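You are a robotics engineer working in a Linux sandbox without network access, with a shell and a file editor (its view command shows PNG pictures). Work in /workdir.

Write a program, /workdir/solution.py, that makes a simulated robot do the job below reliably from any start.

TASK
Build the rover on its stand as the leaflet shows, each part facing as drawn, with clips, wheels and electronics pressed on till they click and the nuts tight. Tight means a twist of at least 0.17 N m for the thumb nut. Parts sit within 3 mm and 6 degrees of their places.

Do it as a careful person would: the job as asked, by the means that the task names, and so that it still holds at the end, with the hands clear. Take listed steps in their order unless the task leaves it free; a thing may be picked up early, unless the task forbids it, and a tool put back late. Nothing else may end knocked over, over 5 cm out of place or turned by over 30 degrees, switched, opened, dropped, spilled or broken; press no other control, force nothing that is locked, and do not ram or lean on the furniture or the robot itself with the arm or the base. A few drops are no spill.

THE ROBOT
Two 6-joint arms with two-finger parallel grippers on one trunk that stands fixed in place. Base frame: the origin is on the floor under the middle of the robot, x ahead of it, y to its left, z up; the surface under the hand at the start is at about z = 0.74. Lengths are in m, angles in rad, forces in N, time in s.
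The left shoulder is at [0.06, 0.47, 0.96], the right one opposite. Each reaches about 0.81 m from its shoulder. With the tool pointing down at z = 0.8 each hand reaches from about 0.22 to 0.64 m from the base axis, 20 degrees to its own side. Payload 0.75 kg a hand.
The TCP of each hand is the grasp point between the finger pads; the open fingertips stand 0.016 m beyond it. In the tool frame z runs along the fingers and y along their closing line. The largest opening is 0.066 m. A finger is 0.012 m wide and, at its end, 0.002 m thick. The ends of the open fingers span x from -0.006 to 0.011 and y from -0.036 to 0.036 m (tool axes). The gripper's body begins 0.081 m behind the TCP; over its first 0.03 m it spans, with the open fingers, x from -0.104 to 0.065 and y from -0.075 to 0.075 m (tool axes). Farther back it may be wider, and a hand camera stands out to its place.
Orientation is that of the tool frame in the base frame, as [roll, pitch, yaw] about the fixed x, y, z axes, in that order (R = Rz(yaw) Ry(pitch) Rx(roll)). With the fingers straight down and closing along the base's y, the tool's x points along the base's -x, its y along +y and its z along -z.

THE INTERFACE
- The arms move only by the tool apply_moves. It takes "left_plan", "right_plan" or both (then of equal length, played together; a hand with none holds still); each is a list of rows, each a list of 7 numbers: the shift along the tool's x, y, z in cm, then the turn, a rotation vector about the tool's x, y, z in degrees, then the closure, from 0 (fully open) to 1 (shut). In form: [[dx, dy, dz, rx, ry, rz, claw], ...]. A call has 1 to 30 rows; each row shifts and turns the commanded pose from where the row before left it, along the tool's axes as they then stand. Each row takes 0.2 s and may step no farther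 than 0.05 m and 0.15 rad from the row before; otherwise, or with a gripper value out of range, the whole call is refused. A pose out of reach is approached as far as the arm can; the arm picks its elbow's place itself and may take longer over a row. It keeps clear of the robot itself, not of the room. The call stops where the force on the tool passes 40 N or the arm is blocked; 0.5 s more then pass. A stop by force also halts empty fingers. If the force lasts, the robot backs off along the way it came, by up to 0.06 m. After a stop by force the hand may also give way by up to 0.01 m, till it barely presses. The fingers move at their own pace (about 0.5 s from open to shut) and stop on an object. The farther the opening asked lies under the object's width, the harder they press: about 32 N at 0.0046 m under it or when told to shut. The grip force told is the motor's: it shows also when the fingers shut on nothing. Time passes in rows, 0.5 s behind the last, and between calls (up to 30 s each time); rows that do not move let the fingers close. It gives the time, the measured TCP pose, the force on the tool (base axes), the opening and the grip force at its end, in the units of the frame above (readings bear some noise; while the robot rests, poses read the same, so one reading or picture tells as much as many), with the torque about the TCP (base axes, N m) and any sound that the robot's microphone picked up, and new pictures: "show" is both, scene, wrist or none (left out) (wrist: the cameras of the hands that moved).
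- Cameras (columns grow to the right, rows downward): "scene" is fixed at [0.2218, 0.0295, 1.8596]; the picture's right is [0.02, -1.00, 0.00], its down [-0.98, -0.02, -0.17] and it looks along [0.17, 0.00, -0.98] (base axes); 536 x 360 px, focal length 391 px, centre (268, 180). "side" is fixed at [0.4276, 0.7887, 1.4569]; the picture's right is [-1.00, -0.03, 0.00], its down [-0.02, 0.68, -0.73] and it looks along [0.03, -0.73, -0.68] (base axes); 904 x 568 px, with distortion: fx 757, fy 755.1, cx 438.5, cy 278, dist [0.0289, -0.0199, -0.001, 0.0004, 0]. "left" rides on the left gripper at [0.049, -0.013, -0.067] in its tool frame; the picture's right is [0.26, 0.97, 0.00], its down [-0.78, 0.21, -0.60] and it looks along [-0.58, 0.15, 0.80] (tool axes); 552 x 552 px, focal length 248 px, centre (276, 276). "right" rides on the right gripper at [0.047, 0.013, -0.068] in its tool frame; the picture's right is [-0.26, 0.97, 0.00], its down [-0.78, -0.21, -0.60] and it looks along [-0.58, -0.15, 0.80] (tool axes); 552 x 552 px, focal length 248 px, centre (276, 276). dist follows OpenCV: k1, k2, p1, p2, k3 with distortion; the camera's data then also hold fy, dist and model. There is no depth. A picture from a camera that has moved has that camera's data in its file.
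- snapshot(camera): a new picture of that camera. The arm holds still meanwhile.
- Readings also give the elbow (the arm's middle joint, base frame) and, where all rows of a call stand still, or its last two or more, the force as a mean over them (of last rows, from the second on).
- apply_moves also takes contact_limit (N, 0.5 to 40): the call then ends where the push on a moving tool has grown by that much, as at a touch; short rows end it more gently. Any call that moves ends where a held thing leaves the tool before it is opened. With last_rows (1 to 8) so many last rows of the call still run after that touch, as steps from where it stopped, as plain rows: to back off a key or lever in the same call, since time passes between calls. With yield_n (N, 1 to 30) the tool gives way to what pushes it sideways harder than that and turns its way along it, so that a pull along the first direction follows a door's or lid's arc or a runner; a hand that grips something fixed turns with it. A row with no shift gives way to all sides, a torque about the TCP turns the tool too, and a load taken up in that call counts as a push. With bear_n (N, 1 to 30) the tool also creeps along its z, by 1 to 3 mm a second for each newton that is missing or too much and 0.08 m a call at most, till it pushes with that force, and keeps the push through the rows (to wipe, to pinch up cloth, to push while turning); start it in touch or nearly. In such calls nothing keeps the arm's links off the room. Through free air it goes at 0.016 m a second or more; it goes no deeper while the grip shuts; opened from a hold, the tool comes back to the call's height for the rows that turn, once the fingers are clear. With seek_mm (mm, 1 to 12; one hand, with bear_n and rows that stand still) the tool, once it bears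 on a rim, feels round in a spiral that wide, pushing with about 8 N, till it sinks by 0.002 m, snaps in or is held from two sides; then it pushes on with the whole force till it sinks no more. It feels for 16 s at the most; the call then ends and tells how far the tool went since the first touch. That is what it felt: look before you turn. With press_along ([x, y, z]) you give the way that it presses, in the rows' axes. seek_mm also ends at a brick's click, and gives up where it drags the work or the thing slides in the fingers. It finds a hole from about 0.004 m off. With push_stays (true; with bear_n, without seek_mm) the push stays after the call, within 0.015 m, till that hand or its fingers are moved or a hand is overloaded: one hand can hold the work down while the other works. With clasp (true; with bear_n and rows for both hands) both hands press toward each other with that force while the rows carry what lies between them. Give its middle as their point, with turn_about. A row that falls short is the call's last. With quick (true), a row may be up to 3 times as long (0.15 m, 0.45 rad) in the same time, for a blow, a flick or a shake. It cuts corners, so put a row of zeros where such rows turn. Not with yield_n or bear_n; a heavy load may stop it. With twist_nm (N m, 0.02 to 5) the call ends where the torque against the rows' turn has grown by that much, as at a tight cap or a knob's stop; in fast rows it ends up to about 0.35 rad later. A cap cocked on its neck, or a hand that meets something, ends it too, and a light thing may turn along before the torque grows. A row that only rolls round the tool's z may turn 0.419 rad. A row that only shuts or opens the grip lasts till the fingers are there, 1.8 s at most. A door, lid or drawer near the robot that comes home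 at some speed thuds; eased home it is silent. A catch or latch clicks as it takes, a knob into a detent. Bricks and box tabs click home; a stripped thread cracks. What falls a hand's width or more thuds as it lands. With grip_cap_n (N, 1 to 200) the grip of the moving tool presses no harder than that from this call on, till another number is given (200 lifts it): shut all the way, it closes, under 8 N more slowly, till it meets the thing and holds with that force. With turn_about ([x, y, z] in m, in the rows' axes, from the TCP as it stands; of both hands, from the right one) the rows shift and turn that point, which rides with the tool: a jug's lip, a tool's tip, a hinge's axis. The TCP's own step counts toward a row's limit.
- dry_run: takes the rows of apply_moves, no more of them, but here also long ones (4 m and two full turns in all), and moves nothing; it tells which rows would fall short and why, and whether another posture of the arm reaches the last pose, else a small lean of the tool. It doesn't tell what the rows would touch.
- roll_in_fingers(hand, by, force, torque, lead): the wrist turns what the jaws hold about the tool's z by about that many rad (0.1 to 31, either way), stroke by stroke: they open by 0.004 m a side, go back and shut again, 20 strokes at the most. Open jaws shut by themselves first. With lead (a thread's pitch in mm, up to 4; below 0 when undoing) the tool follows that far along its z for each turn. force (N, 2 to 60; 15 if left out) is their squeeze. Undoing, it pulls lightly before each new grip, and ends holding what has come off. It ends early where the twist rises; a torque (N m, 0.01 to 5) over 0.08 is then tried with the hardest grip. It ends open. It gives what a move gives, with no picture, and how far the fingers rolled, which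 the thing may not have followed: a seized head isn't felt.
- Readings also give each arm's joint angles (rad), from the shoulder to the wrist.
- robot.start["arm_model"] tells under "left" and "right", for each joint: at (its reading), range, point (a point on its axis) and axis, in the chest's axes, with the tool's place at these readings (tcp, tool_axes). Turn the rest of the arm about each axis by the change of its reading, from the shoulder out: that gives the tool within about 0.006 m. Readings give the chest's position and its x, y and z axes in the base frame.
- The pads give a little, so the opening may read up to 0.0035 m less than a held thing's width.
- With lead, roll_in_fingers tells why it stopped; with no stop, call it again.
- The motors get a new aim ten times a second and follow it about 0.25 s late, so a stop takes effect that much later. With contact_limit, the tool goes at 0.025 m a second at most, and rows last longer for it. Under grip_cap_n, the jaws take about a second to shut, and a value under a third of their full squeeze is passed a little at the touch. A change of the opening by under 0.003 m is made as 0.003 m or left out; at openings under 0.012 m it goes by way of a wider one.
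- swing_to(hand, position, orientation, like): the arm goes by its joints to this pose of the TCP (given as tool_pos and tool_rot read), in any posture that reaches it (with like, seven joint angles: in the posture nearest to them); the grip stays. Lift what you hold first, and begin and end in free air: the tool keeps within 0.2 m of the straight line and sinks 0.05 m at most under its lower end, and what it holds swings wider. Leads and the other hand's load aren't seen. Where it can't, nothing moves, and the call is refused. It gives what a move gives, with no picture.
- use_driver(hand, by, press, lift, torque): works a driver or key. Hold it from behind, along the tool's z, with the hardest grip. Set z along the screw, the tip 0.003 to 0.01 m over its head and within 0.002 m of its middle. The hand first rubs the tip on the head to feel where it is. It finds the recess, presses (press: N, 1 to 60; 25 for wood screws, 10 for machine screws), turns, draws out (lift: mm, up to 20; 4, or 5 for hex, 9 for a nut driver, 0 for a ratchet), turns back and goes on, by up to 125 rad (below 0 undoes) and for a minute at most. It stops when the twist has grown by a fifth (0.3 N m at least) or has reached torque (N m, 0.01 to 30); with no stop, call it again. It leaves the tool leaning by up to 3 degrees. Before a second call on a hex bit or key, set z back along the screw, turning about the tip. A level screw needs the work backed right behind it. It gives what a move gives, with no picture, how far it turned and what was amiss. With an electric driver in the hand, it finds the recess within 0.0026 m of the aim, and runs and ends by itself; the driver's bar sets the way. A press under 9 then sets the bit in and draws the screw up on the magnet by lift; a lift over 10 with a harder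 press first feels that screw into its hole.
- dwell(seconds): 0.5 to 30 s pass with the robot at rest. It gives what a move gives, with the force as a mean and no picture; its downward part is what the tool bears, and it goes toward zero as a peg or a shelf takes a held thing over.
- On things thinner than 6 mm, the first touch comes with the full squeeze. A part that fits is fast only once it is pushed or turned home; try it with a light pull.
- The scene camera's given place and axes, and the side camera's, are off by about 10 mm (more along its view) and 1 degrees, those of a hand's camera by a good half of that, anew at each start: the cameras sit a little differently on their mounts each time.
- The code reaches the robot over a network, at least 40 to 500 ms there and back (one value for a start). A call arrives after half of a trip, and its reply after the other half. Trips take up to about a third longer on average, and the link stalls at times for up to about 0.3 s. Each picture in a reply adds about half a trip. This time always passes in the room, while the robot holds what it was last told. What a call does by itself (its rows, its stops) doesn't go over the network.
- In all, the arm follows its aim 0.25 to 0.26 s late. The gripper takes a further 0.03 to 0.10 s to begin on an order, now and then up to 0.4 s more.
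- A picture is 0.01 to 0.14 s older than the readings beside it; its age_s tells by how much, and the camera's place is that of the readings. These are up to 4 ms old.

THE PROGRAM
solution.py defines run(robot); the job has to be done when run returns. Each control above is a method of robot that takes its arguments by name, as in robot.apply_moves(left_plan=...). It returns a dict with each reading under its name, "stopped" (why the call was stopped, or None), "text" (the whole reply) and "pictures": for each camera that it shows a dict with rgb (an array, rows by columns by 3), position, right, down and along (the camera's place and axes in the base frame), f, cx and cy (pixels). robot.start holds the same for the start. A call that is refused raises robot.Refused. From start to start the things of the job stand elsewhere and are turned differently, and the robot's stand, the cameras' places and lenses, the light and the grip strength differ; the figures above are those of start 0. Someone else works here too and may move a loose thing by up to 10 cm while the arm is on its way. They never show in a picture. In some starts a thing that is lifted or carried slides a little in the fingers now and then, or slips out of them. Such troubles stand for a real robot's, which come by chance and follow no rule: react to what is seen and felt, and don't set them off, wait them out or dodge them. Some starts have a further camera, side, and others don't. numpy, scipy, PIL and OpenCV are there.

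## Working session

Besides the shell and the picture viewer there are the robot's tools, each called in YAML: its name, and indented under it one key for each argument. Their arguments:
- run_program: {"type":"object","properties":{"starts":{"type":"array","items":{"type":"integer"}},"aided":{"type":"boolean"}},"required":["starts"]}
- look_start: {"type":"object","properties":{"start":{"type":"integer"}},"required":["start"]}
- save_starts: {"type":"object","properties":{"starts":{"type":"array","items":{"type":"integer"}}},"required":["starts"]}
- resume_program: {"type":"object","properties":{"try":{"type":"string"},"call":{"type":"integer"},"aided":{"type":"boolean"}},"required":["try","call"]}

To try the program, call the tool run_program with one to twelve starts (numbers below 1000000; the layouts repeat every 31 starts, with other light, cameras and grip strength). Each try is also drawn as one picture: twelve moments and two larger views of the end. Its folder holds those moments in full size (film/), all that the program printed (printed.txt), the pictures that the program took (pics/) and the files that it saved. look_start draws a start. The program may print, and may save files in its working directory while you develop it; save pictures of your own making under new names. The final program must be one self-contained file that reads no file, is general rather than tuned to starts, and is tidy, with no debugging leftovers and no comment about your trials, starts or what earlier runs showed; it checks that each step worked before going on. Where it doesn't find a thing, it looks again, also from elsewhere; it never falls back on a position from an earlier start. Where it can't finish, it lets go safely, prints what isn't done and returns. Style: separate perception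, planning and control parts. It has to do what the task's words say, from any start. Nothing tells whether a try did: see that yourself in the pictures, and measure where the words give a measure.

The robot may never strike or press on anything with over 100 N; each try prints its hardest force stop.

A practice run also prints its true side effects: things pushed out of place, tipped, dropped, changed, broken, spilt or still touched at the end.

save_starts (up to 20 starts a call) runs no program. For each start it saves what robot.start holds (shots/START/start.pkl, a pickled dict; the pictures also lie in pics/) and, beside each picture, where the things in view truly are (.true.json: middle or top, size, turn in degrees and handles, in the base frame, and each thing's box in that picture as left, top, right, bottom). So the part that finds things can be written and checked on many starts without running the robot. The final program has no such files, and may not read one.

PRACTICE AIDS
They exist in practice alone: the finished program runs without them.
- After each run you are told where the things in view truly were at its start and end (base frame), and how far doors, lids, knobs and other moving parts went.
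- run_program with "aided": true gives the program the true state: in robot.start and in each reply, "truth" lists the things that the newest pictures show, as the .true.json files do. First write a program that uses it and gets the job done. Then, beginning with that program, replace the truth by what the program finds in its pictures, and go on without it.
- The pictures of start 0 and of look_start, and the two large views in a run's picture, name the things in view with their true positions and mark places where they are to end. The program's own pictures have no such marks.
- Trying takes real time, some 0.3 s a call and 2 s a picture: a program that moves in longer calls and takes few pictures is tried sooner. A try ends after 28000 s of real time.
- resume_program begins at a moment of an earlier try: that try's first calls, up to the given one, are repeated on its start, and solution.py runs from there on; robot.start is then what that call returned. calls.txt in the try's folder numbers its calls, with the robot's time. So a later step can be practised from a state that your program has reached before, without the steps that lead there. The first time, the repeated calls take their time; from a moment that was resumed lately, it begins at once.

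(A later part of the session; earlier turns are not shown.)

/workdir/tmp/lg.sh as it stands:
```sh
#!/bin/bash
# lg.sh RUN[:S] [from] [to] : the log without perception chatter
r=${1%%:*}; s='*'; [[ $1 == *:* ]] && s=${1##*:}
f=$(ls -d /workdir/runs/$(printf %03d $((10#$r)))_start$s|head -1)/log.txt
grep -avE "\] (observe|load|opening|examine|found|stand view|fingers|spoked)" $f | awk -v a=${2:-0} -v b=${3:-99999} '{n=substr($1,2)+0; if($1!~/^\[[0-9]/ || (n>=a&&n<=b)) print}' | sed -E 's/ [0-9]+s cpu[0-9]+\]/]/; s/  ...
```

run_program:
  starts: [62,64,75,90,92,65,66,67,68,70,71,72]

```text
start 62: the program ran to its end; ended at 3532 s after 1286 calls; force stops 0; side effects: none; picture: runs/042_start62/film.png
truly, at the start (base frame, m): rover chassis middle [0.584, 0.314, 0.784], turned -96.0 degrees; upper deck middle [0.668, -0.33, 0.765], turned 2.0 degrees; rover battery middle [0.585, 0.181, 0.75], turned -88.0 degrees; rover motor middle [0.372, 0.109, 0.751], turned 47.0 degrees; rover motor middle [0.399, 0.015, 0.751], turned -163.0 degrees; tall spacer middle [0.636, 0.149, 0.761], turned 151.0 degrees; tall spacer middle [0.539, 0.22, 0.761], turned -65.0 degrees; tall spacer middle [0.405, 0.345, 0.761], turned -101.0 degrees; tall spacer middle [0.38, 0.204, 0.761], turned -132.0 degrees; rover wheel middle [0.33, 0.387, 0.776], turned -177.0 degrees; motor clip middle [0.32, 0.008, 0.748], turned 66.0 degrees; rover wheel middle [0.398, -0.272, 0.776], turned -12.0 degrees; motor clip middle [0.49, 0.208, 0.748], turned 84.0 degrees; thumb nut middle [0.653, 0.106, 0.746], turned 108.0 degrees; thumb nut middle [0.563, -0.291, 0.746], turned 57.0 degrees; thumb nut middle [0.485, -0.33, 0.746], turned -10.0 degrees
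truly, at the end (base frame, m): rover chassis middle [0.525, 0.099, 0.804], turned -89.0 degrees; upper deck middle [0.668, -0.33, 0.765], turned 2.0 degrees; rover battery middle [0.487, 0.099, 0.794], turned -90.0 degrees; rover motor middle [0.551, 0.148, 0.795], turned 91.0 degrees; rover motor middle [0.552, 0.052, 0.795], turned 91.0 degrees; tall spacer middle [0.454, 0.06, 0.805], turned 158.0 degrees; tall spacer middle [0.599, 0.058, 0.805], turned -23.0 degrees; tall spacer middle [0.598, 0.144, 0.805], turned 51.0 degrees; tall spacer middle [0.35, 0.022, 0.746], turned -150.0 degrees; rover wheel middle [0.574, 0.169, 0.795], turned 174.0 degrees; motor clip middle [0.547, 0.139, 0.802], turned 91.0 degrees; rover wheel middle [0.576, 0.032, 0.794], turned 4.0 degrees; motor clip middle [0.548, 0.061, 0.802], turned 92.0 degrees; thumb nut middle [0.44, 0.389, 0.746], turned 37.0 degrees; thumb nut middle [0.563, -0.291, 0.746], turned 57.0 degrees; thumb nut middle [0.485, -0.33, 0.746], turned -10.0 degrees
Trouble: the spacer has shifted in the fingers
Trouble: the spacer has shifted in the fingers
Trouble: the spacer does not go home in its seat
Trouble: the spacer is not where it was
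Trouble: no spacer could be brought to its seat
Trouble: no spacer could be brought to its seat
Trouble: no spacer could be brought to its seat
Trouble: no spacer could be brought to its seat
Trouble: no spacer could be brought to its seat
Trouble: there was no way to put the spacer aside
Trouble: no spacer could be brought to its seat
Trouble: no spacer could be brought to its seat
Trouble: no spacer could be brought to its seat
Not done: spacer, upper deck, thumb nut, thumb nut, thumb nut, thumb nut, board, beacon, sensor

start 64: the program ran to its end; ended at 4092 s after 1686 calls; force stops 0; side effects: none; picture: runs/042_start64/film.png
truly, at the start (base frame, m): rover chassis middle [0.554, 0.132, 0.784], turned -95.0 degrees; upper deck middle [0.569, -0.22, 0.767], turned -70.0 degrees; rover battery middle [0.39, 0.126, 0.75], turned 81.0 degrees; rover motor middle [0.389, 0.022, 0.751], turned 50.0 degrees; rover motor middle [0.395, -0.213, 0.751], turned 156.0 degrees; tall spacer middle [0.315, 0.201, 0.761], turned 96.0 degrees; tall spacer middle [0.544, 0.219, 0.761], turned 2.0 degrees; tall spacer middle [0.42, -0.045, 0.761], turned 111.0 degrees; tall spacer middle [0.348, 0.249, 0.761], turned 154.0 degrees; rover wheel middle [0.413, 0.256, 0.776], turned 166.0 degrees; motor clip middle [0.514, 0.029, 0.748], turned 176.0 degrees; rover wheel middle [0.408, -0.377, 0.776], turned -28.0 degrees; motor clip middle [0.415, -0.131, 0.748], turned 67.0 degrees; thumb nut middle [0.405, -0.45, 0.746], turned 128.0 degrees; thumb nut middle [0.558, -0.125, 0.746], turned -133.0 degrees; thumb nut middle [0.709, -0.429, 0.746], turned -125.0 degrees
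truly, at the end (base frame, m): rover chassis middle [0.525, -0.05, 0.804], turned -91.0 degrees; upper deck middle [0.627, -0.396, 0.756], turned -60.0 degrees; rover battery middle [0.488, -0.048, 0.794], turned -91.0 degrees; rover motor middle [0.552, -0.002, 0.795], turned 107.0 degrees; rover motor middle [0.551, -0.098, 0.795], turned 101.0 degrees; tall spacer middle [0.315, 0.201, 0.761], turned 96.0 degrees; tall spacer middle [0.544, 0.219, 0.761], turned 2.0 degrees; tall spacer middle [0.42, -0.045, 0.761], turned 111.0 degrees; tall spacer middle [0.348, 0.249, 0.761], turned 154.0 degrees; rover wheel middle [0.357, 0.025, 0.773], turned -179.0 degrees; motor clip middle [0.548, -0.011, 0.802], turned 86.0 degrees; rover wheel middle [0.408, -0.377, 0.776], turned -28.0 degrees; motor clip middle [0.547, -0.089, 0.802], turned 88.0 degrees; thumb nut middle [0.405, -0.45, 0.746], turned 128.0 degrees; thumb nut middle [0.466, -0.236, 0.746], turned 63.0 degrees; thumb nut middle [0.709, -0.429, 0.746], turned -125.0 degrees
Trouble: the wheel does not go home in its seat
Trouble: the wheel does not go home in its seat
Trouble: the wheel does not go home in its seat
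Trouble: the wheel does not go home in its seat
Trouble: the wheel does not go home in its seat
Trouble: the wheel does not go home in its seat
Trouble: the wheel does not go home in its seat
Trouble: the wheel does not go home in its seat
Trouble: the wheel does not go home in its seat
Not done: wheel, wheel, spacer, spacer, spacer, spacer, upper deck, thumb nut, thumb nut, thumb nut, thumb nut, board, beacon, sensor

start 75: the program ran to its end; ended at 4615 s after 1588 calls; force stops 0; side effects: none; picture: runs/042_start75/film.png
truly, at the start (base frame, m): rover chassis middle [0.432, 0.17, 0.784], turned -88.0 degrees; upper deck middle [0.616, -0.402, 0.756], turned -55.0 degrees; rover battery middle [0.553, 0.328, 0.75], turned -126.0 degrees; rover motor middle [0.301, -0.067, 0.751], turned 47.0 degrees; rover motor middle [0.324, -0.14, 0.751], turned 155.0 degrees; tall spacer middle [0.509, 0.251, 0.761], turned -163.0 degrees; tall spacer middle [0.287, 0.149, 0.761], turned -105.0 degrees; tall spacer middle [0.355, 0.086, 0.761], turned -132.0 degrees; tall spacer middle [0.225, 0.068, 0.761], turned -114.0 degrees; rover wheel middle [0.25, 0.223, 0.776], turned -168.0 degrees; motor clip middle [0.344, -0.198, 0.748], turned -58.0 degrees; rover wheel middle [0.309, -0.395, 0.776], turned -10.0 degrees; motor clip middle [0.332, 0.042, 0.748], turned 70.0 degrees; thumb nut middle [0.32, -0.305, 0.746], turned -6.0 degrees; thumb nut middle [0.462, -0.162, 0.746], turned -37.0 degrees; thumb nut middle [0.29, -0.497, 0.746], turned 169.0 degrees
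truly, at the end (base frame, m): rover chassis middle [0.425, -0.05, 0.804], turned -91.0 degrees; upper deck middle [0.616, -0.402, 0.756], turned -55.0 degrees; rover battery middle [0.388, -0.048, 0.794], turned -91.0 degrees; rover motor middle [0.451, -0.002, 0.795], turned 89.0 degrees; rover motor middle [0.45, -0.098, 0.795], turned 88.0 degrees; tall spacer middle [0.352, -0.086, 0.805], turned 85.0 degrees; tall spacer middle [0.264, -0.023, 0.746], turned -164.0 degrees; tall spacer middle [0.499, -0.007, 0.805], turned -87.0 degrees; tall spacer middle [0.498, -0.093, 0.805], turned 122.0 degrees; rover wheel middle [0.475, 0.018, 0.794], turned 174.0 degrees; motor clip middle [0.448, -0.011, 0.802], turned 88.0 degrees; rover wheel middle [0.473, -0.119, 0.794], turned 28.0 degrees; motor clip middle [0.447, -0.089, 0.802], turned 88.0 degrees; thumb nut middle [0.32, -0.305, 0.746], turned -6.0 degrees; thumb nut middle [0.288, -0.064, 0.746], turned -14.0 degrees; thumb nut middle [0.29, -0.497, 0.746], turned 169.0 degrees
Trouble: there was no way to put the spacer aside
Trouble: the arm was stopped on its way
Trouble: the spacer has shifted in the fingers
Trouble: the spacer does not go home in its seat
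Trouble: the spacer is not where it was
Trouble: no spacer could be brought to its seat
Trouble: no spacer could be brought to its seat
Trouble: no spacer could be brought to its seat
Trouble: no spacer could be brought to its seat
Trouble: no spacer could be brought to its seat
Trouble: no spacer could be brought to its seat
Trouble: no spacer could be brought to its seat
Trouble: no spacer could be brought to its seat
Trouble: no spacer could be brought to its seat
Not done: spacer, upper deck, thumb nut, thumb nut, thumb nut, thumb nut, board, beacon, sensor

start 90: the program ran to its end; ended at 2503 s after 978 calls; force stops 0; side effects: rover spacer on the floor; rover ribs was pushed out of place; picture: runs/042_start90/film.png
truly, at the start (base frame, m): rover chassis middle [0.511, 0.2, 0.784], turned -87.0 degrees; upper deck middle [0.706, -0.313, 0.765], turned -67.0 degrees; rover battery middle [0.361, 0.171, 0.75], turned 152.0 degrees; rover motor middle [0.326, 0.104, 0.751], turned 21.0 degrees; rover motor middle [0.336, -0.108, 0.751], turned 145.0 degrees; tall spacer middle [0.598, 0.055, 0.761], turned 28.0 degrees; tall spacer middle [0.368, 0.228, 0.761], turned -118.0 degrees; tall spacer middle [0.603, 0.121, 0.761], turned 105.0 degrees; tall spacer middle [0.488, 0.07, 0.761], turned 64.0 degrees; rover wheel middle [0.347, 0.385, 0.776], turned 169.0 degrees; motor clip middle [0.311, 0.295, 0.748], turned -170.0 degrees; rover wheel middle [0.362, -0.381, 0.776], turned -32.0 degrees; motor clip middle [0.356, 0.021, 0.748], turned 165.0 degrees; thumb nut middle [0.404, 0.082, 0.746], turned 107.0 degrees; thumb nut middle [0.271, -0.344, 0.746], turned 139.0 degrees; thumb nut middle [0.564, -0.294, 0.746],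 turned -3.0 degrees
truly, at the end (base frame, m): rover chassis middle [0.474, 0.0, 0.804], turned -91.0 degrees; upper deck middle [0.706, -0.313, 0.765], turned -67.0 degrees; rover battery middle [0.437, 0.0, 0.794], turned -91.0 degrees; rover motor middle [0.5, 0.047, 0.795], turned 89.0 degrees; rover motor middle [0.499, -0.048, 0.795], turned 89.0 degrees; tall spacer middle [0.311, 0.01, 0.75], turned 179.0 degrees; rover wheel middle [0.524, 0.067, 0.795], turned 173.0 degrees; motor clip middle [0.497, 0.039, 0.802], turned 89.0 degrees; rover wheel middle [0.522, -0.068, 0.795], turned 10.0 degrees; motor clip middle [0.496, -0.039, 0.802], turned 89.0 degrees; thumb nut middle [0.404, 0.082, 0.746], turned 107.0 degrees; thumb nut middle [0.271, -0.344, 0.746], turned 139.0 degrees; thumb nut middle [0.564, -0.294, 0.746], turned -3.0 degrees; control board middle [0.354, -0.191, 0.746], turned 160.0 degrees; signal beacon middle [0.277, -0.198, 0.751], turned 174.0 degrees; range sensor middle [0.469, -0.128, 0.748], turned -11.0 degrees
Trouble: the battery is not where it was
Trouble: the spacer has shifted in the fingers
Trouble: the spacer does not go home in its seat
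Trouble: the spacer is not where it was
Trouble: the spacer does not go home in its seat
Trouble: the spacer is not where it was
Trouble: no spacer could be brought to its seat
Trouble: no spacer could be brought to its seat
Trouble: the spacer is not properly between the fingers
Trouble: no free way
Trouble: no free way
Trouble: no free way
Trouble: no free way
Trouble: no free way
Trouble: no free way
Trouble: no free way
Not done: spacer, spacer, upper deck, thumb nut, thumb nut, thumb nut, thumb nut, board, beacon, sensor
FAILED

start 92: the program ran to its end; ended at 3257 s after 1031 calls; force stops 0; side effects: none; picture: runs/042_start92/film.png
truly, at the start (base frame, m): rover chassis middle [0.499, 0.317, 0.784], turned -82.0 degrees; upper deck middle [0.577, -0.069, 0.768], turned -168.0 degrees; rover battery middle [0.434, 0.591, 0.75], turned 32.0 degrees; rover motor middle [0.387, 0.188, 0.751], turned 2.0 degrees; rover motor middle [0.288, 0.037, 0.751], turned 163.0 degrees; tall spacer middle [0.299, 0.343, 0.761], turned 76.0 degrees; tall spacer middle [0.351, 0.397, 0.761], turned 95.0 degrees; tall spacer middle [0.666, 0.385, 0.761], turned 6.0 degrees; tall spacer middle [0.551, 0.196, 0.761], turned -153.0 degrees; rover wheel middle [0.301, 0.474, 0.776], turned -176.0 degrees; motor clip middle [0.619, 0.062, 0.748], turned -175.0 degrees; rover wheel middle [0.326, -0.227, 0.776], turned -31.0 degrees; motor clip middle [0.362, 0.071, 0.748], turned -4.0 degrees; thumb nut middle [0.656, -0.274, 0.746], turned 100.0 degrees; thumb nut middle [0.355, -0.296, 0.746], turned 41.0 degrees; thumb nut middle [0.469, -0.11, 0.746], turned -82.0 degrees
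truly, at the end (base frame, m): rover chassis middle [0.475, 0.1, 0.804], turned -90.0 degrees; upper deck middle [0.342, 0.272, 0.756], turned 120.0 degrees; rover battery middle [0.438, 0.099, 0.794], turned 90.0 degrees; rover motor middle [0.501, 0.147, 0.795], turned 117.0 degrees; rover motor middle [0.501, 0.054, 0.802], turned -90.0 degrees; tall spacer middle [0.299, 0.343, 0.761], turned 76.0 degrees; tall spacer middle [0.351, 0.397, 0.761], turned 95.0 degrees; tall spacer middle [0.666, 0.385, 0.761], turned 6.0 degrees; tall spacer middle [0.336, 0.002, 0.761], turned 15.0 degrees; rover wheel middle [0.301, 0.474, 0.776], turned -176.0 degrees; motor clip middle [0.467, 0.528, 0.758], turned -120.0 degrees; rover wheel middle [0.326, -0.227, 0.776], turned -31.0 degrees; motor clip middle [0.362, 0.071, 0.748], turned -4.0 degrees; thumb nut middle [0.656, -0.274, 0.746], turned 100.0 degrees; thumb nut middle [0.355, -0.296, 0.746], turned 41.0 degrees; thumb nut middle [0.469, -0.11, 0.746], turned -82.0 degrees
Trouble: the motor is not in its seat
Trouble: no motor could be brought to its seat
Trouble: no motor could be brought to its seat
Trouble: no motor could be brought to its seat
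Trouble: no motor could be brought to its seat
Trouble: no motor could be brought to its seat
Trouble: no motor could be brought to its seat
Trouble: no motor could be brought to its seat
Trouble: no motor could be brought to its seat
Not done: motor, clip, clip, wheel, wheel, spacer, spacer, spacer, spacer, upper deck, thumb nut, thumb nut, thumb nut, thumb nut, board, beacon, sensor

start 65: the program ran to its end; ended at 3947 s after 1327 calls; force stops 0; side effects: none; picture: runs/042_start65/film.png
truly, at the start (base frame, m): rover chassis middle [0.501, 0.183, 0.784], turned -90.0 degrees; upper deck middle [0.576, -0.415, 0.756], turned -50.0 degrees; rover battery middle [0.313, 0.175, 0.75], turned -177.0 degrees; rover motor middle [0.299, 0.099, 0.751], turned 39.0 degrees; rover motor middle [0.368, -0.021, 0.751], turned 157.0 degrees; tall spacer middle [0.593, 0.032, 0.761], turned -79.0 degrees; tall spacer middle [0.386, 0.244, 0.761], turned -136.0 degrees; tall spacer middle [0.344, 0.278, 0.761], turned 77.0 degrees; tall spacer middle [0.526, 0.067, 0.746], turned 0.0 degrees; rover wheel middle [0.335, 0.358, 0.776], turned -169.0 degrees; motor clip middle [0.377, 0.091, 0.748], turned 171.0 degrees; rover wheel middle [0.348, -0.35, 0.776], turned 12.0 degrees; motor clip middle [0.318, -0.082, 0.748], turned -61.0 degrees; thumb nut middle [0.412, -0.12, 0.746], turned -155.0 degrees; thumb nut middle [0.279, -0.344, 0.746], turned -33.0 degrees; thumb nut middle [0.337, -0.156, 0.746], turned -174.0 degrees
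truly, at the end (base frame, m): rover chassis middle [0.475, -0.001, 0.804], turned -89.0 degrees; upper deck middle [0.576, -0.415, 0.756], turned -50.0 degrees; rover battery middle [0.438, -0.002, 0.794], turned -89.0 degrees; rover motor middle [0.501, 0.047, 0.795], turned 91.0 degrees; rover motor middle [0.501, -0.048, 0.795], turned 90.0 degrees; tall spacer middle [0.548, 0.043, 0.805], turned -79.0 degrees; tall spacer middle [0.549, -0.042, 0.805], turned 6.0 degrees; tall spacer middle [0.404, -0.04, 0.805], turned -145.0 degrees; tall spacer middle [0.526, 0.067, 0.746], turned 0.0 degrees; rover wheel middle [0.524, 0.068, 0.795], turned 178.0 degrees; motor clip middle [0.497, 0.038, 0.802], turned 91.0 degrees; rover wheel middle [0.525, -0.068, 0.795], turned 2.0 degrees; motor clip middle [0.498, -0.039, 0.802], turned 90.0 degrees; thumb nut middle [0.412, -0.12, 0.746], turned -155.0 degrees; thumb nut middle [0.279, -0.344, 0.746], turned -33.0 degrees; thumb nut middle [0.337, -0.156, 0.746], turned -174.0 degrees
Trouble: there was no way to put the spacer aside
Trouble: there was no way to put the spacer aside
Trouble: the wheel has shifted in the fingers
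Trouble: no spacer could be brought to its seat
Trouble: no spacer could be brought to its seat
Trouble: no spacer could be brought to its seat
Trouble: no spacer could be brought to its seat
Trouble: no spacer could be brought to its seat
Trouble: no spacer could be brought to its seat
Trouble: no spacer could be brought to its seat
Trouble: no spacer could be brought to its seat
Trouble: no spacer could be brought to its seat
Not done: spacer, upper deck, thumb nut, thumb nut, thumb nut, thumb nut, board, beacon, sensor

start 66: the program ran to its end; ended at 3377 s after 1184 calls; force stops 0; side effects: none; picture: runs/042_start66/film.png
truly, at the start (base frame, m): rover chassis middle [0.45, 0.162, 0.784], turned -90.0 degrees; upper deck middle [0.455, -0.257, 0.768], turned -97.0 degrees; rover battery middle [0.321, -0.035, 0.75], turned -51.0 degrees; rover motor middle [0.274, 0.098, 0.751], turned 10.0 degrees; rover motor middle [0.3, -0.144, 0.751], turned 171.0 degrees; tall spacer middle [0.318, 0.207, 0.761], turned -65.0 degrees; tall spacer middle [0.303, 0.255, 0.761], turned 36.0 degrees; tall spacer middle [0.347, 0.058, 0.761], turned -65.0 degrees; tall spacer middle [0.497, 0.374, 0.761], turned 78.0 degrees; rover wheel middle [0.242, 0.176, 0.776], turned 143.0 degrees; motor clip middle [0.435, 0.069, 0.748], turned -67.0 degrees; rover wheel middle [0.267, -0.402, 0.776], turned -1.0 degrees; motor clip middle [0.249, -0.221, 0.748], turned 2.0 degrees; thumb nut middle [0.401, -0.151, 0.746], turned 175.0 degrees; thumb nut middle [0.667, -0.387, 0.746], turned -120.0 degrees; thumb nut middle [0.486, -0.468, 0.746], turned 171.0 degrees
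truly, at the end (base frame, m): rover chassis middle [0.425, -0.05, 0.804], turned -91.0 degrees; upper deck middle [0.425, -0.05, 0.842], turned -91.0 degrees; rover battery middle [0.388, -0.05, 0.794], turned 89.0 degrees; rover motor middle [0.452, -0.002, 0.795], turned 89.0 degrees; rover motor middle [0.451, -0.098, 0.795], turned 88.0 degrees; tall spacer middle [0.353, -0.087, 0.805], turned 113.0 degrees; tall spacer middle [0.354, -0.011, 0.805], turned -143.0 degrees; tall spacer middle [0.498, -0.094, 0.805], turned -99.0 degrees; tall spacer middle [0.499, -0.008, 0.805], turned -157.0 degrees; rover wheel middle [0.476, 0.017, 0.794], turned 170.0 degrees; motor clip middle [0.447, -0.089, 0.802], turned 88.0 degrees; rover wheel middle [0.473, -0.119, 0.794], turned 4.0 degrees; motor clip middle [0.448, -0.011, 0.802], turned 89.0 degrees; thumb nut middle [0.499, -0.008, 0.836], turned 124.0 degrees; thumb nut middle [0.354, -0.011, 0.836], turned -115.0 degrees; thumb nut middle [0.498, -0.094, 0.836], turned 13.0 degrees
Trouble: the arm was stopped
The rover is built.

start 67: the program ran to its end; ended at 3371 s after 1318 calls; force stops 0; side effects: none; picture: runs/042_start67/film.png
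truly, at the start (base frame, m): rover chassis middle [0.541, 0.204, 0.784], turned -95.0 degrees; upper deck middle [0.493, -0.208, 0.768], turned -102.0 degrees; rover battery middle [0.279, 0.263, 0.75], turned 84.0 degrees; rover motor middle [0.336, 0.062, 0.751], turned 5.0 degrees; rover motor middle [0.324, -0.135, 0.751], turned 169.0 degrees; tall spacer middle [0.596, 0.377, 0.761], turned 94.0 degrees; tall spacer middle [0.389, 0.168, 0.761], turned -39.0 degrees; tall spacer middle [0.51, 0.118, 0.761], turned -52.0 degrees; tall spacer middle [0.659, 0.302, 0.761], turned 45.0 degrees; rover wheel middle [0.381, 0.298, 0.776], turned -169.0 degrees; motor clip middle [0.282, -0.054, 0.748], turned -2.0 degrees; rover wheel middle [0.339, -0.311, 0.776], turned 16.0 degrees; motor clip middle [0.378, -0.007, 0.748], turned -86.0 degrees; thumb nut middle [0.587, -0.1, 0.746], turned 27.0 degrees; thumb nut middle [0.537, -0.109, 0.746], turned 104.0 degrees; thumb nut middle [0.328, -0.401, 0.746], turned 176.0 degrees
truly, at the end (base frame, m): rover chassis middle [0.474, -0.001, 0.804], turned -89.0 degrees; upper deck middle [0.474, 0.0, 0.842], turned -89.0 degrees; rover battery middle [0.437, -0.001, 0.794], turned -90.0 degrees; rover motor middle [0.5, 0.047, 0.795], turned 92.0 degrees; rover motor middle [0.501, -0.048, 0.795], turned 90.0 degrees; tall spacer middle [0.547, 0.044, 0.805], turned -71.0 degrees; tall spacer middle [0.404, -0.04, 0.805], turned 114.0 degrees; tall spacer middle [0.548, -0.042, 0.805], turned -12.0 degrees; tall spacer middle [0.402, 0.037, 0.805], turned 47.0 degrees; rover wheel middle [0.523, 0.068, 0.795], turned 178.0 degrees; motor clip middle [0.497, -0.039, 0.802], turned 91.0 degrees; rover wheel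 middle [0.525, -0.068, 0.795], turned 5.0 degrees; motor clip middle [0.496, 0.038, 0.802], turned 91.0 degrees; thumb nut middle [0.547, 0.044, 0.836], turned -32.0 degrees; thumb nut middle [0.402, 0.036, 0.836], turned 91.0 degrees; thumb nut middle [0.548, -0.042, 0.836], turned -37.0 degrees
The rover is built.

start 68: the program ran to its end; ended at 3757 s after 1347 calls; force stops 0; side effects: none; picture: runs/042_start68/film.png
truly, at the start (base frame, m): rover chassis middle [0.518, 0.239, 0.784], turned -93.0 degrees; upper deck middle [0.703, -0.262, 0.756], turned 148.0 degrees; rover battery middle [0.299, 0.078, 0.75], turned 69.0 degrees; rover motor middle [0.363, 0.196, 0.751], turned -8.0 degrees; rover motor middle [0.287, -0.027, 0.751], turned 154.0 degrees; tall spacer middle [0.396, 0.305, 0.761], turned 89.0 degrees; tall spacer middle [0.282, 0.513, 0.761], turned -33.0 degrees; tall spacer middle [0.628, 0.128, 0.761], turned 128.0 degrees; tall spacer middle [0.501, 0.36, 0.761], turned -167.0 degrees; rover wheel middle [0.295, 0.379, 0.776], turned 179.0 degrees; motor clip middle [0.371, 0.107, 0.748], turned 121.0 degrees; rover wheel middle [0.337, -0.216, 0.776], turned -15.0 degrees; motor clip middle [0.334, 0.299, 0.748], turned 51.0 degrees; thumb nut middle [0.408, -0.17, 0.746], turned -114.0 degrees; thumb nut middle [0.633, -0.098, 0.746], turned -43.0 degrees; thumb nut middle [0.518, -0.221, 0.746], turned -85.0 degrees
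truly, at the end (base frame, m): rover chassis middle [0.475, 0.099, 0.804], turned -89.0 degrees; upper deck middle [0.703, -0.262, 0.756], turned 148.0 degrees; rover battery middle [0.438, 0.099, 0.794], turned -89.0 degrees; rover motor middle [0.5, 0.148, 0.795], turned 92.0 degrees; rover motor middle [0.501, 0.05, 0.796], turned 92.0 degrees; tall spacer middle [0.55, 0.057, 0.805], turned 175.0 degrees; tall spacer middle [0.548, 0.143, 0.805], turned 70.0 degrees; tall spacer middle [0.32, 0.007, 0.746], turned -150.0 degrees; tall spacer middle [0.404, 0.06, 0.805], turned -2.0 degrees; rover wheel middle [0.523, 0.169, 0.794], turned 145.0 degrees; motor clip middle [0.497, 0.139, 0.802], turned 93.0 degrees; rover wheel middle [0.525, 0.031, 0.79], turned 22.0 degrees; motor clip middle [0.499, 0.057, 0.805], turned 91.0 degrees; thumb nut middle [0.408, -0.17, 0.746], turned -114.0 degrees; thumb nut middle [0.633, -0.098, 0.746], turned -43.0 degrees; thumb nut middle [0.518, -0.221, 0.746], turned -85.0 degrees
Trouble: the spacer has shifted in the fingers
Trouble: the spacer does not go home in its seat
Trouble: the spacer is not where it was
Trouble: no spacer could be brought to its seat
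Trouble: no spacer could be brought to its seat
Trouble: no spacer could be brought to its seat
Trouble: no spacer could be brought to its seat
Trouble: no spacer could be brought to its seat
Trouble: no spacer could be brought to its seat
Trouble: no spacer could be brought to its seat
Trouble: no spacer could be brought to its seat
Trouble: no spacer could be brought to its seat
Not done: spacer, upper deck, thumb nut, thumb nut, thumb nut, thumb nut, board, beacon, sensor

start 70: the program ran to its end; ended at 3526 s after 1183 calls; force stops 0; side effects: none; picture: runs/042_start70/film.png
truly, at the start (base frame, m): rover chassis middle [0.394, 0.203, 0.784], turned -80.0 degrees; upper deck middle [0.619, -0.414, 0.756], turned 132.0 degrees; rover battery middle [0.382, -0.075, 0.75], turned -38.0 degrees; rover motor middle [0.245, 0.124, 0.751], turned 28.0 degrees; rover motor middle [0.347, -0.177, 0.751], turned 166.0 degrees; tall spacer middle [0.364, 0.093, 0.761], turned -21.0 degrees; tall spacer middle [0.627, 0.364, 0.746], turned -67.0 degrees; tall spacer middle [0.531, 0.103, 0.761], turned -122.0 degrees; tall spacer middle [0.338, 0.317, 0.761], turned -4.0 degrees; rover wheel middle [0.3, 0.377, 0.776], turned -180.0 degrees; motor clip middle [0.221, 0.221, 0.748], turned 165.0 degrees; rover wheel middle [0.328, -0.252, 0.776], turned 1.0 degrees; motor clip middle [0.561, -0.125, 0.748], turned 154.0 degrees; thumb nut middle [0.273, -0.428, 0.746], turned -106.0 degrees; thumb nut middle [0.463, -0.461, 0.746], turned -82.0 degrees; thumb nut middle [0.54, -0.021, 0.746], turned -137.0 degrees
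truly, at the end (base frame, m): rover chassis middle [0.425, 0.001, 0.804], turned -90.0 degrees; upper deck middle [0.619, -0.414, 0.756], turned 132.0 degrees; rover battery middle [0.388, 0.001, 0.794], turned -90.0 degrees; rover motor middle [0.451, 0.048, 0.795], turned 89.0 degrees; rover motor middle [0.45, -0.047, 0.795], turned 90.0 degrees; tall spacer middle [0.498, -0.043, 0.805], turned -25.0 degrees; tall spacer middle [0.275, 0.016, 0.746], turned -30.0 degrees; tall spacer middle [0.353, -0.037, 0.805], turned -139.0 degrees; tall spacer middle [0.499, 0.043, 0.805], turned 148.0 degrees; rover wheel middle [0.474, 0.068, 0.794], turned 171.0 degrees; motor clip middle [0.447, -0.039, 0.802], turned 91.0 degrees; rover wheel middle [0.473, -0.068, 0.794], turned 10.0 degrees; motor clip middle [0.448, 0.039, 0.802], turned 88.0 degrees; thumb nut middle [0.273, -0.428, 0.746], turned -106.0 degrees; thumb nut middle [0.463, -0.461, 0.746], turned -82.0 degrees; thumb nut middle [0.495, -0.375, 0.746], turned -23.0 degrees
Trouble: no spacer could be brought to its seat
Trouble: no spacer could be brought to its seat
Trouble: no spacer could be brought to its seat
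Trouble: no spacer could be brought to its seat
Trouble: no spacer could be brought to its seat
Trouble: no spacer could be brought to its seat
Trouble: there was no way to put the spacer aside
Trouble: no spacer could be brought to its seat
Trouble: no spacer could be brought to its seat
Not done: spacer, upper deck, thumb nut, thumb nut, thumb nut, thumb nut, board, beacon, sensor

start 71: the program ran to its end; ended at 3244 s after 1366 calls; force stops 0; side effects: none; picture: runs/042_start71/film.png
truly, at the start (base frame, m): rover chassis middle [0.591, 0.179, 0.784], turned -83.0 degrees; upper deck middle [0.534, -0.162, 0.768], turned 76.0 degrees; rover battery middle [0.489, 0.439, 0.75], turned 88.0 degrees; rover motor middle [0.406, 0.12, 0.751], turned 27.0 degrees; rover motor middle [0.37, -0.072, 0.751], turned 149.0 degrees; tall spacer middle [0.427, 0.278, 0.761], turned -73.0 degrees; tall spacer middle [0.358, 0.179, 0.761], turned 38.0 degrees; tall spacer middle [0.644, 0.277, 0.761], turned 25.0 degrees; tall spacer middle [0.332, 0.095, 0.761], turned -70.0 degrees; rover wheel middle [0.391, 0.344, 0.776], turned 165.0 degrees; motor clip middle [0.379, 0.029, 0.748], turned -160.0 degrees; rover wheel middle [0.375, -0.346, 0.776], turned -6.0 degrees; motor clip middle [0.386, 0.273, 0.748], turned -175.0 degrees; thumb nut middle [0.317, -0.157, 0.746], turned -111.0 degrees; thumb nut middle [0.753, -0.36, 0.746], turned 126.0 degrees; thumb nut middle [0.638, -0.302, 0.746], turned -61.0 degrees
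truly, at the end (base frame, m): rover chassis middle [0.524, 0.001, 0.804], turned -91.0 degrees; upper deck middle [0.524, 0.001, 0.842], turned -91.0 degrees; rover battery middle [0.487, 0.001, 0.794], turned 89.0 degrees; rover motor middle [0.551, 0.048, 0.795], turned 89.0 degrees; rover motor middle [0.55, -0.048, 0.795], turned 89.0 degrees; tall spacer middle [0.598, 0.043, 0.805], turned 69.0 degrees; tall spacer middle [0.452, -0.036, 0.805], turned -134.0 degrees; tall spacer middle [0.453, 0.039, 0.805], turned -57.0 degrees; tall spacer middle [0.597, -0.044, 0.805], turned -102.0 degrees; rover wheel middle [0.575, 0.068, 0.795], turned 177.0 degrees; motor clip middle [0.547, 0.039, 0.802], turned 90.0 degrees; rover wheel middle [0.573, -0.068, 0.795], turned 1.0 degrees; motor clip middle [0.546, -0.039, 0.802], turned 89.0 degrees; thumb nut middle [0.598, 0.042, 0.836], turned -136.0 degrees; thumb nut middle [0.597, -0.044, 0.836], turned 42.0 degrees; thumb nut middle [0.452, -0.036, 0.836], turned -54.0 degrees
The rover is built.

start 72: the program ran to its end; ended at 1191 s after 360 calls; force stops 0; side effects: none; picture: runs/042_start72/film.png
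truly, at the start (base frame, m): rover chassis middle [0.381, 0.156, 0.784], turned -84.0 degrees; upper deck middle [0.587, -0.46, 0.768], turned -151.0 degrees; rover battery middle [0.4, 0.425, 0.75], turned -151.0 degrees; rover motor middle [0.266, 0.041, 0.751], turned -11.0 degrees; rover motor middle [0.298, -0.168, 0.751], turned 128.0 degrees; tall spacer middle [0.322, -0.096, 0.761], turned 107.0 degrees; tall spacer middle [0.516, 0.36, 0.761], turned -128.0 degrees; tall spacer middle [0.226, 0.227, 0.761], turned -141.0 degrees; tall spacer middle [0.255, 0.33, 0.761], turned 105.0 degrees; rover wheel middle [0.325, 0.338, 0.776], turned 163.0 degrees; motor clip middle [0.359, 0.016, 0.748], turned 167.0 degrees; rover wheel middle [0.345, -0.266, 0.776], turned 19.0 degrees; motor clip middle [0.466, 0.045, 0.748], turned 30.0 degrees; thumb nut middle [0.536, -0.489, 0.746], turned 129.0 degrees; thumb nut middle [0.37, -0.144, 0.746], turned 75.0 degrees; thumb nut middle [0.565, -0.307, 0.746], turned 122.0 degrees
truly, at the end (base frame, m): rover chassis middle [0.425, -0.05, 0.804], turned -90.0 degrees; upper deck middle [0.587, -0.46, 0.768], turned -151.0 degrees; rover battery middle [0.388, -0.05, 0.794], turned -90.0 degrees; rover motor middle [0.451, -0.003, 0.802], turned -90.0 degrees; rover motor middle [0.26, 0.039, 0.751], turned 115.0 degrees; tall spacer middle [0.322, -0.096, 0.761], turned 107.0 degrees; tall spacer middle [0.516, 0.36, 0.761], turned -128.0 degrees; tall spacer middle [0.226, 0.227, 0.761], turned -141.0 degrees; tall spacer middle [0.255, 0.33, 0.761], turned 105.0 degrees; rover wheel middle [0.325, 0.338, 0.776], turned 163.0 degrees; motor clip middle [0.25, -0.045, 0.748], turned 119.0 degrees; rover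 wheel middle [0.345, -0.266, 0.776], turned 19.0 degrees; motor clip middle [0.466, 0.045, 0.748], turned 30.0 degrees; thumb nut middle [0.536, -0.489, 0.746], turned 129.0 degrees; thumb nut middle [0.37, -0.144, 0.746], turned 75.0 degrees; thumb nut middle [0.565, -0.307, 0.746], turned 122.0 degrees
Trouble: the motor is not in its seat
Trouble: no motor could be brought to its seat
Trouble: no motor could be brought to its seat
Trouble: no motor could be brought to its seat
Trouble: no motor could be brought to its seat
Trouble: no motor could be brought to its seat
Trouble: no motor could be brought to its seat
Trouble: no motor could be brought to its seat
Trouble: no motor could be brought to its seat
Not done: motor, motor, clip, clip, wheel, wheel, spacer, spacer, spacer, spacer, upper deck, thumb nut, thumb nut, thumb nut, thumb nut, board, beacon, sensor
```

```bash
cd /workdir; n=$(grep -a "TROUBLE the spacer has shifted" runs/042_start68/log.txt | head -1 | tr -d '[' | cut -d' ' -f1); tmp/lg.sh 42:68 $((n-32)) $((n+50)) | grep -av "before\|checkpoint" | cut -c1-150 | head -42
```

```text
[315] advance [1.49 2.97 0.2 ] [2.96] [0.65 0.87 1.67]
[316] advance [0.33 1.06 0.24] [1.06] [2.19 3.06 1.82]
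[316] seated [0.33 1.06 0.24]
[323] overhang 0.7 -1.0
[330] reached [0.32 0.12 1.67]
[330] at squeeze [0.32 0.12 1.67] left 20
[331] HEARD snap
[331] squeezed [-1.22 -2.38 1.73] 51.9
[333] misfit wheel 1 0.67 [-0.7 -1.36 -1.17 0.98 0.01 0.09]
[333] plan spacer 4.7 | l w12 [636. 128. 761.] tilt 25 | l w12 [557. 57. 805.] tilt 25 
[336] pinpoint spacer 0.77 1.3
[340] reached [-0.27 1.96 -1.12]
[341] settle 0.62 [-0.13 1.08 -0.1 -0.03 -0.17 0.13] pinch at [ 1.32 0.08 12.47]
[342] SLIP [-1.57 -0.29 -2.61 -0.52 -7.36 -0.32] 0.62 0.66 6.606323167300707
[345] SLIP [-0.76 -0.13 -1.94 -0.29 -4.61 -0.16] 0.69 0.74 4.122548424088674
[347] TROUBLE the spacer has shifted in the fingers
[348] plan spacer 4.0 | l w12 [557. 57. 805.] tilt 37 
[354] probe [-0. 0. -0.] 0.0 [ -0.91 1.06 -57.43] [57.42] [ 2.29 -1.37 3.84]
[355] advance [ -0.97 3.06 -47.23] [47.23] [-8.36 4.21 2.9 ]
[356] advance [ -2.05 5.09 -36.93] [36.92] [-4.79 3.21 2.52]
[362] probe [-0. 0. -0.] 0.0 [ 0.5 0.71 -58.15] [58.15] [-2.09 0.69 2.95]
[363] advance [ 0.07 2.33 -50.1 ] [50.1] [ 1.88 -1.17 4.14]
[364] SLIP [-0.92 0.02 -0.76 0.29 -3.42 0.2 ] 0.71 0.75 2.9877609616212975
[364] advance [ 1.06 1.53 -41.75] [41.75] [-4.19 2.5 2.78]
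[365] advance [ 0.71 3.87 -37. ] [37.01] [ 1.86 -1.32 7.24]
[366] HEARD pop
[366] advance [ -1.65 4.75 -31.81] [31.81] [-4.28 2.92 3.91]
[372] probe [-0.45 0.78 -0. ] 0.0 [ 0.39 -0.87 -56.84] [56.84] [ 1.61 -1.02 3.42]
[373] advance [ 0.79 0.46 -49. ] [49.] [ 2.01 -1.99 3.96]
[374] advance [ 2.88 2.25 -39.76] [39.77] [ 1.82 -1.06 3.99]
[375] advance [ 3.74 3.57 -33.89] [33.91] [-5.25 3.22 5.1 ]
[381] probe [-0.9 -0. -0. ] 0.0 [ 0.23 0.1 -55.42] [55.42] [ 2.77 -1.36 3.55]
[382] advance [ 1.43 1.98 -42.92] [42.93] [-6.69 3.39 3.04]
[383] advance [ 1.08 4.44 -33.39] [33.4] [-1.91 1.11 4.28]
[389] probe [-0.45 -0.78 -0. ] -0.0 [ 2.21 -0.03 -53.47] [53.48] [-4.2 3.09 2.25]
[390] advance [ 3.37 1.47 -41.18] [41.2] [ 2.77 -2.09 3.07]
[391] advance [ 3.19 3.93 -33.23] [33.24] [-0.07 -0.01 5.45]
[397] probe [ 0.45 -0.78 0. ] 0.0 [ -1.21 0.6 -54.76] [54.76] [ 1.5 -0.71 3.26]
```

```bash
cd /workdir && wc -l src/*.py && ls tmp/src040
```

```text
   215 src/a_geometry.py
   267 src/b_models.py
   118 src/b_zrobot.py
   373 src/c_vision.py
   317 src/d_map.py
   212 src/e_finder.py
   150 src/f_planning.py
   286 src/f_transfer.py
   226 src/g_control.py
   146 src/h_job.py
   364 src/i_handling.py
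   197 src/j_build.py
  2871 total
a_geometry.py
b_models.py
b_zrobot.py
c_vision.py
d_map.py
e_finder.py
f_planning.py
f_transfer.py
g_control.py
h_job.py
i_handling.py
j_build.py
```

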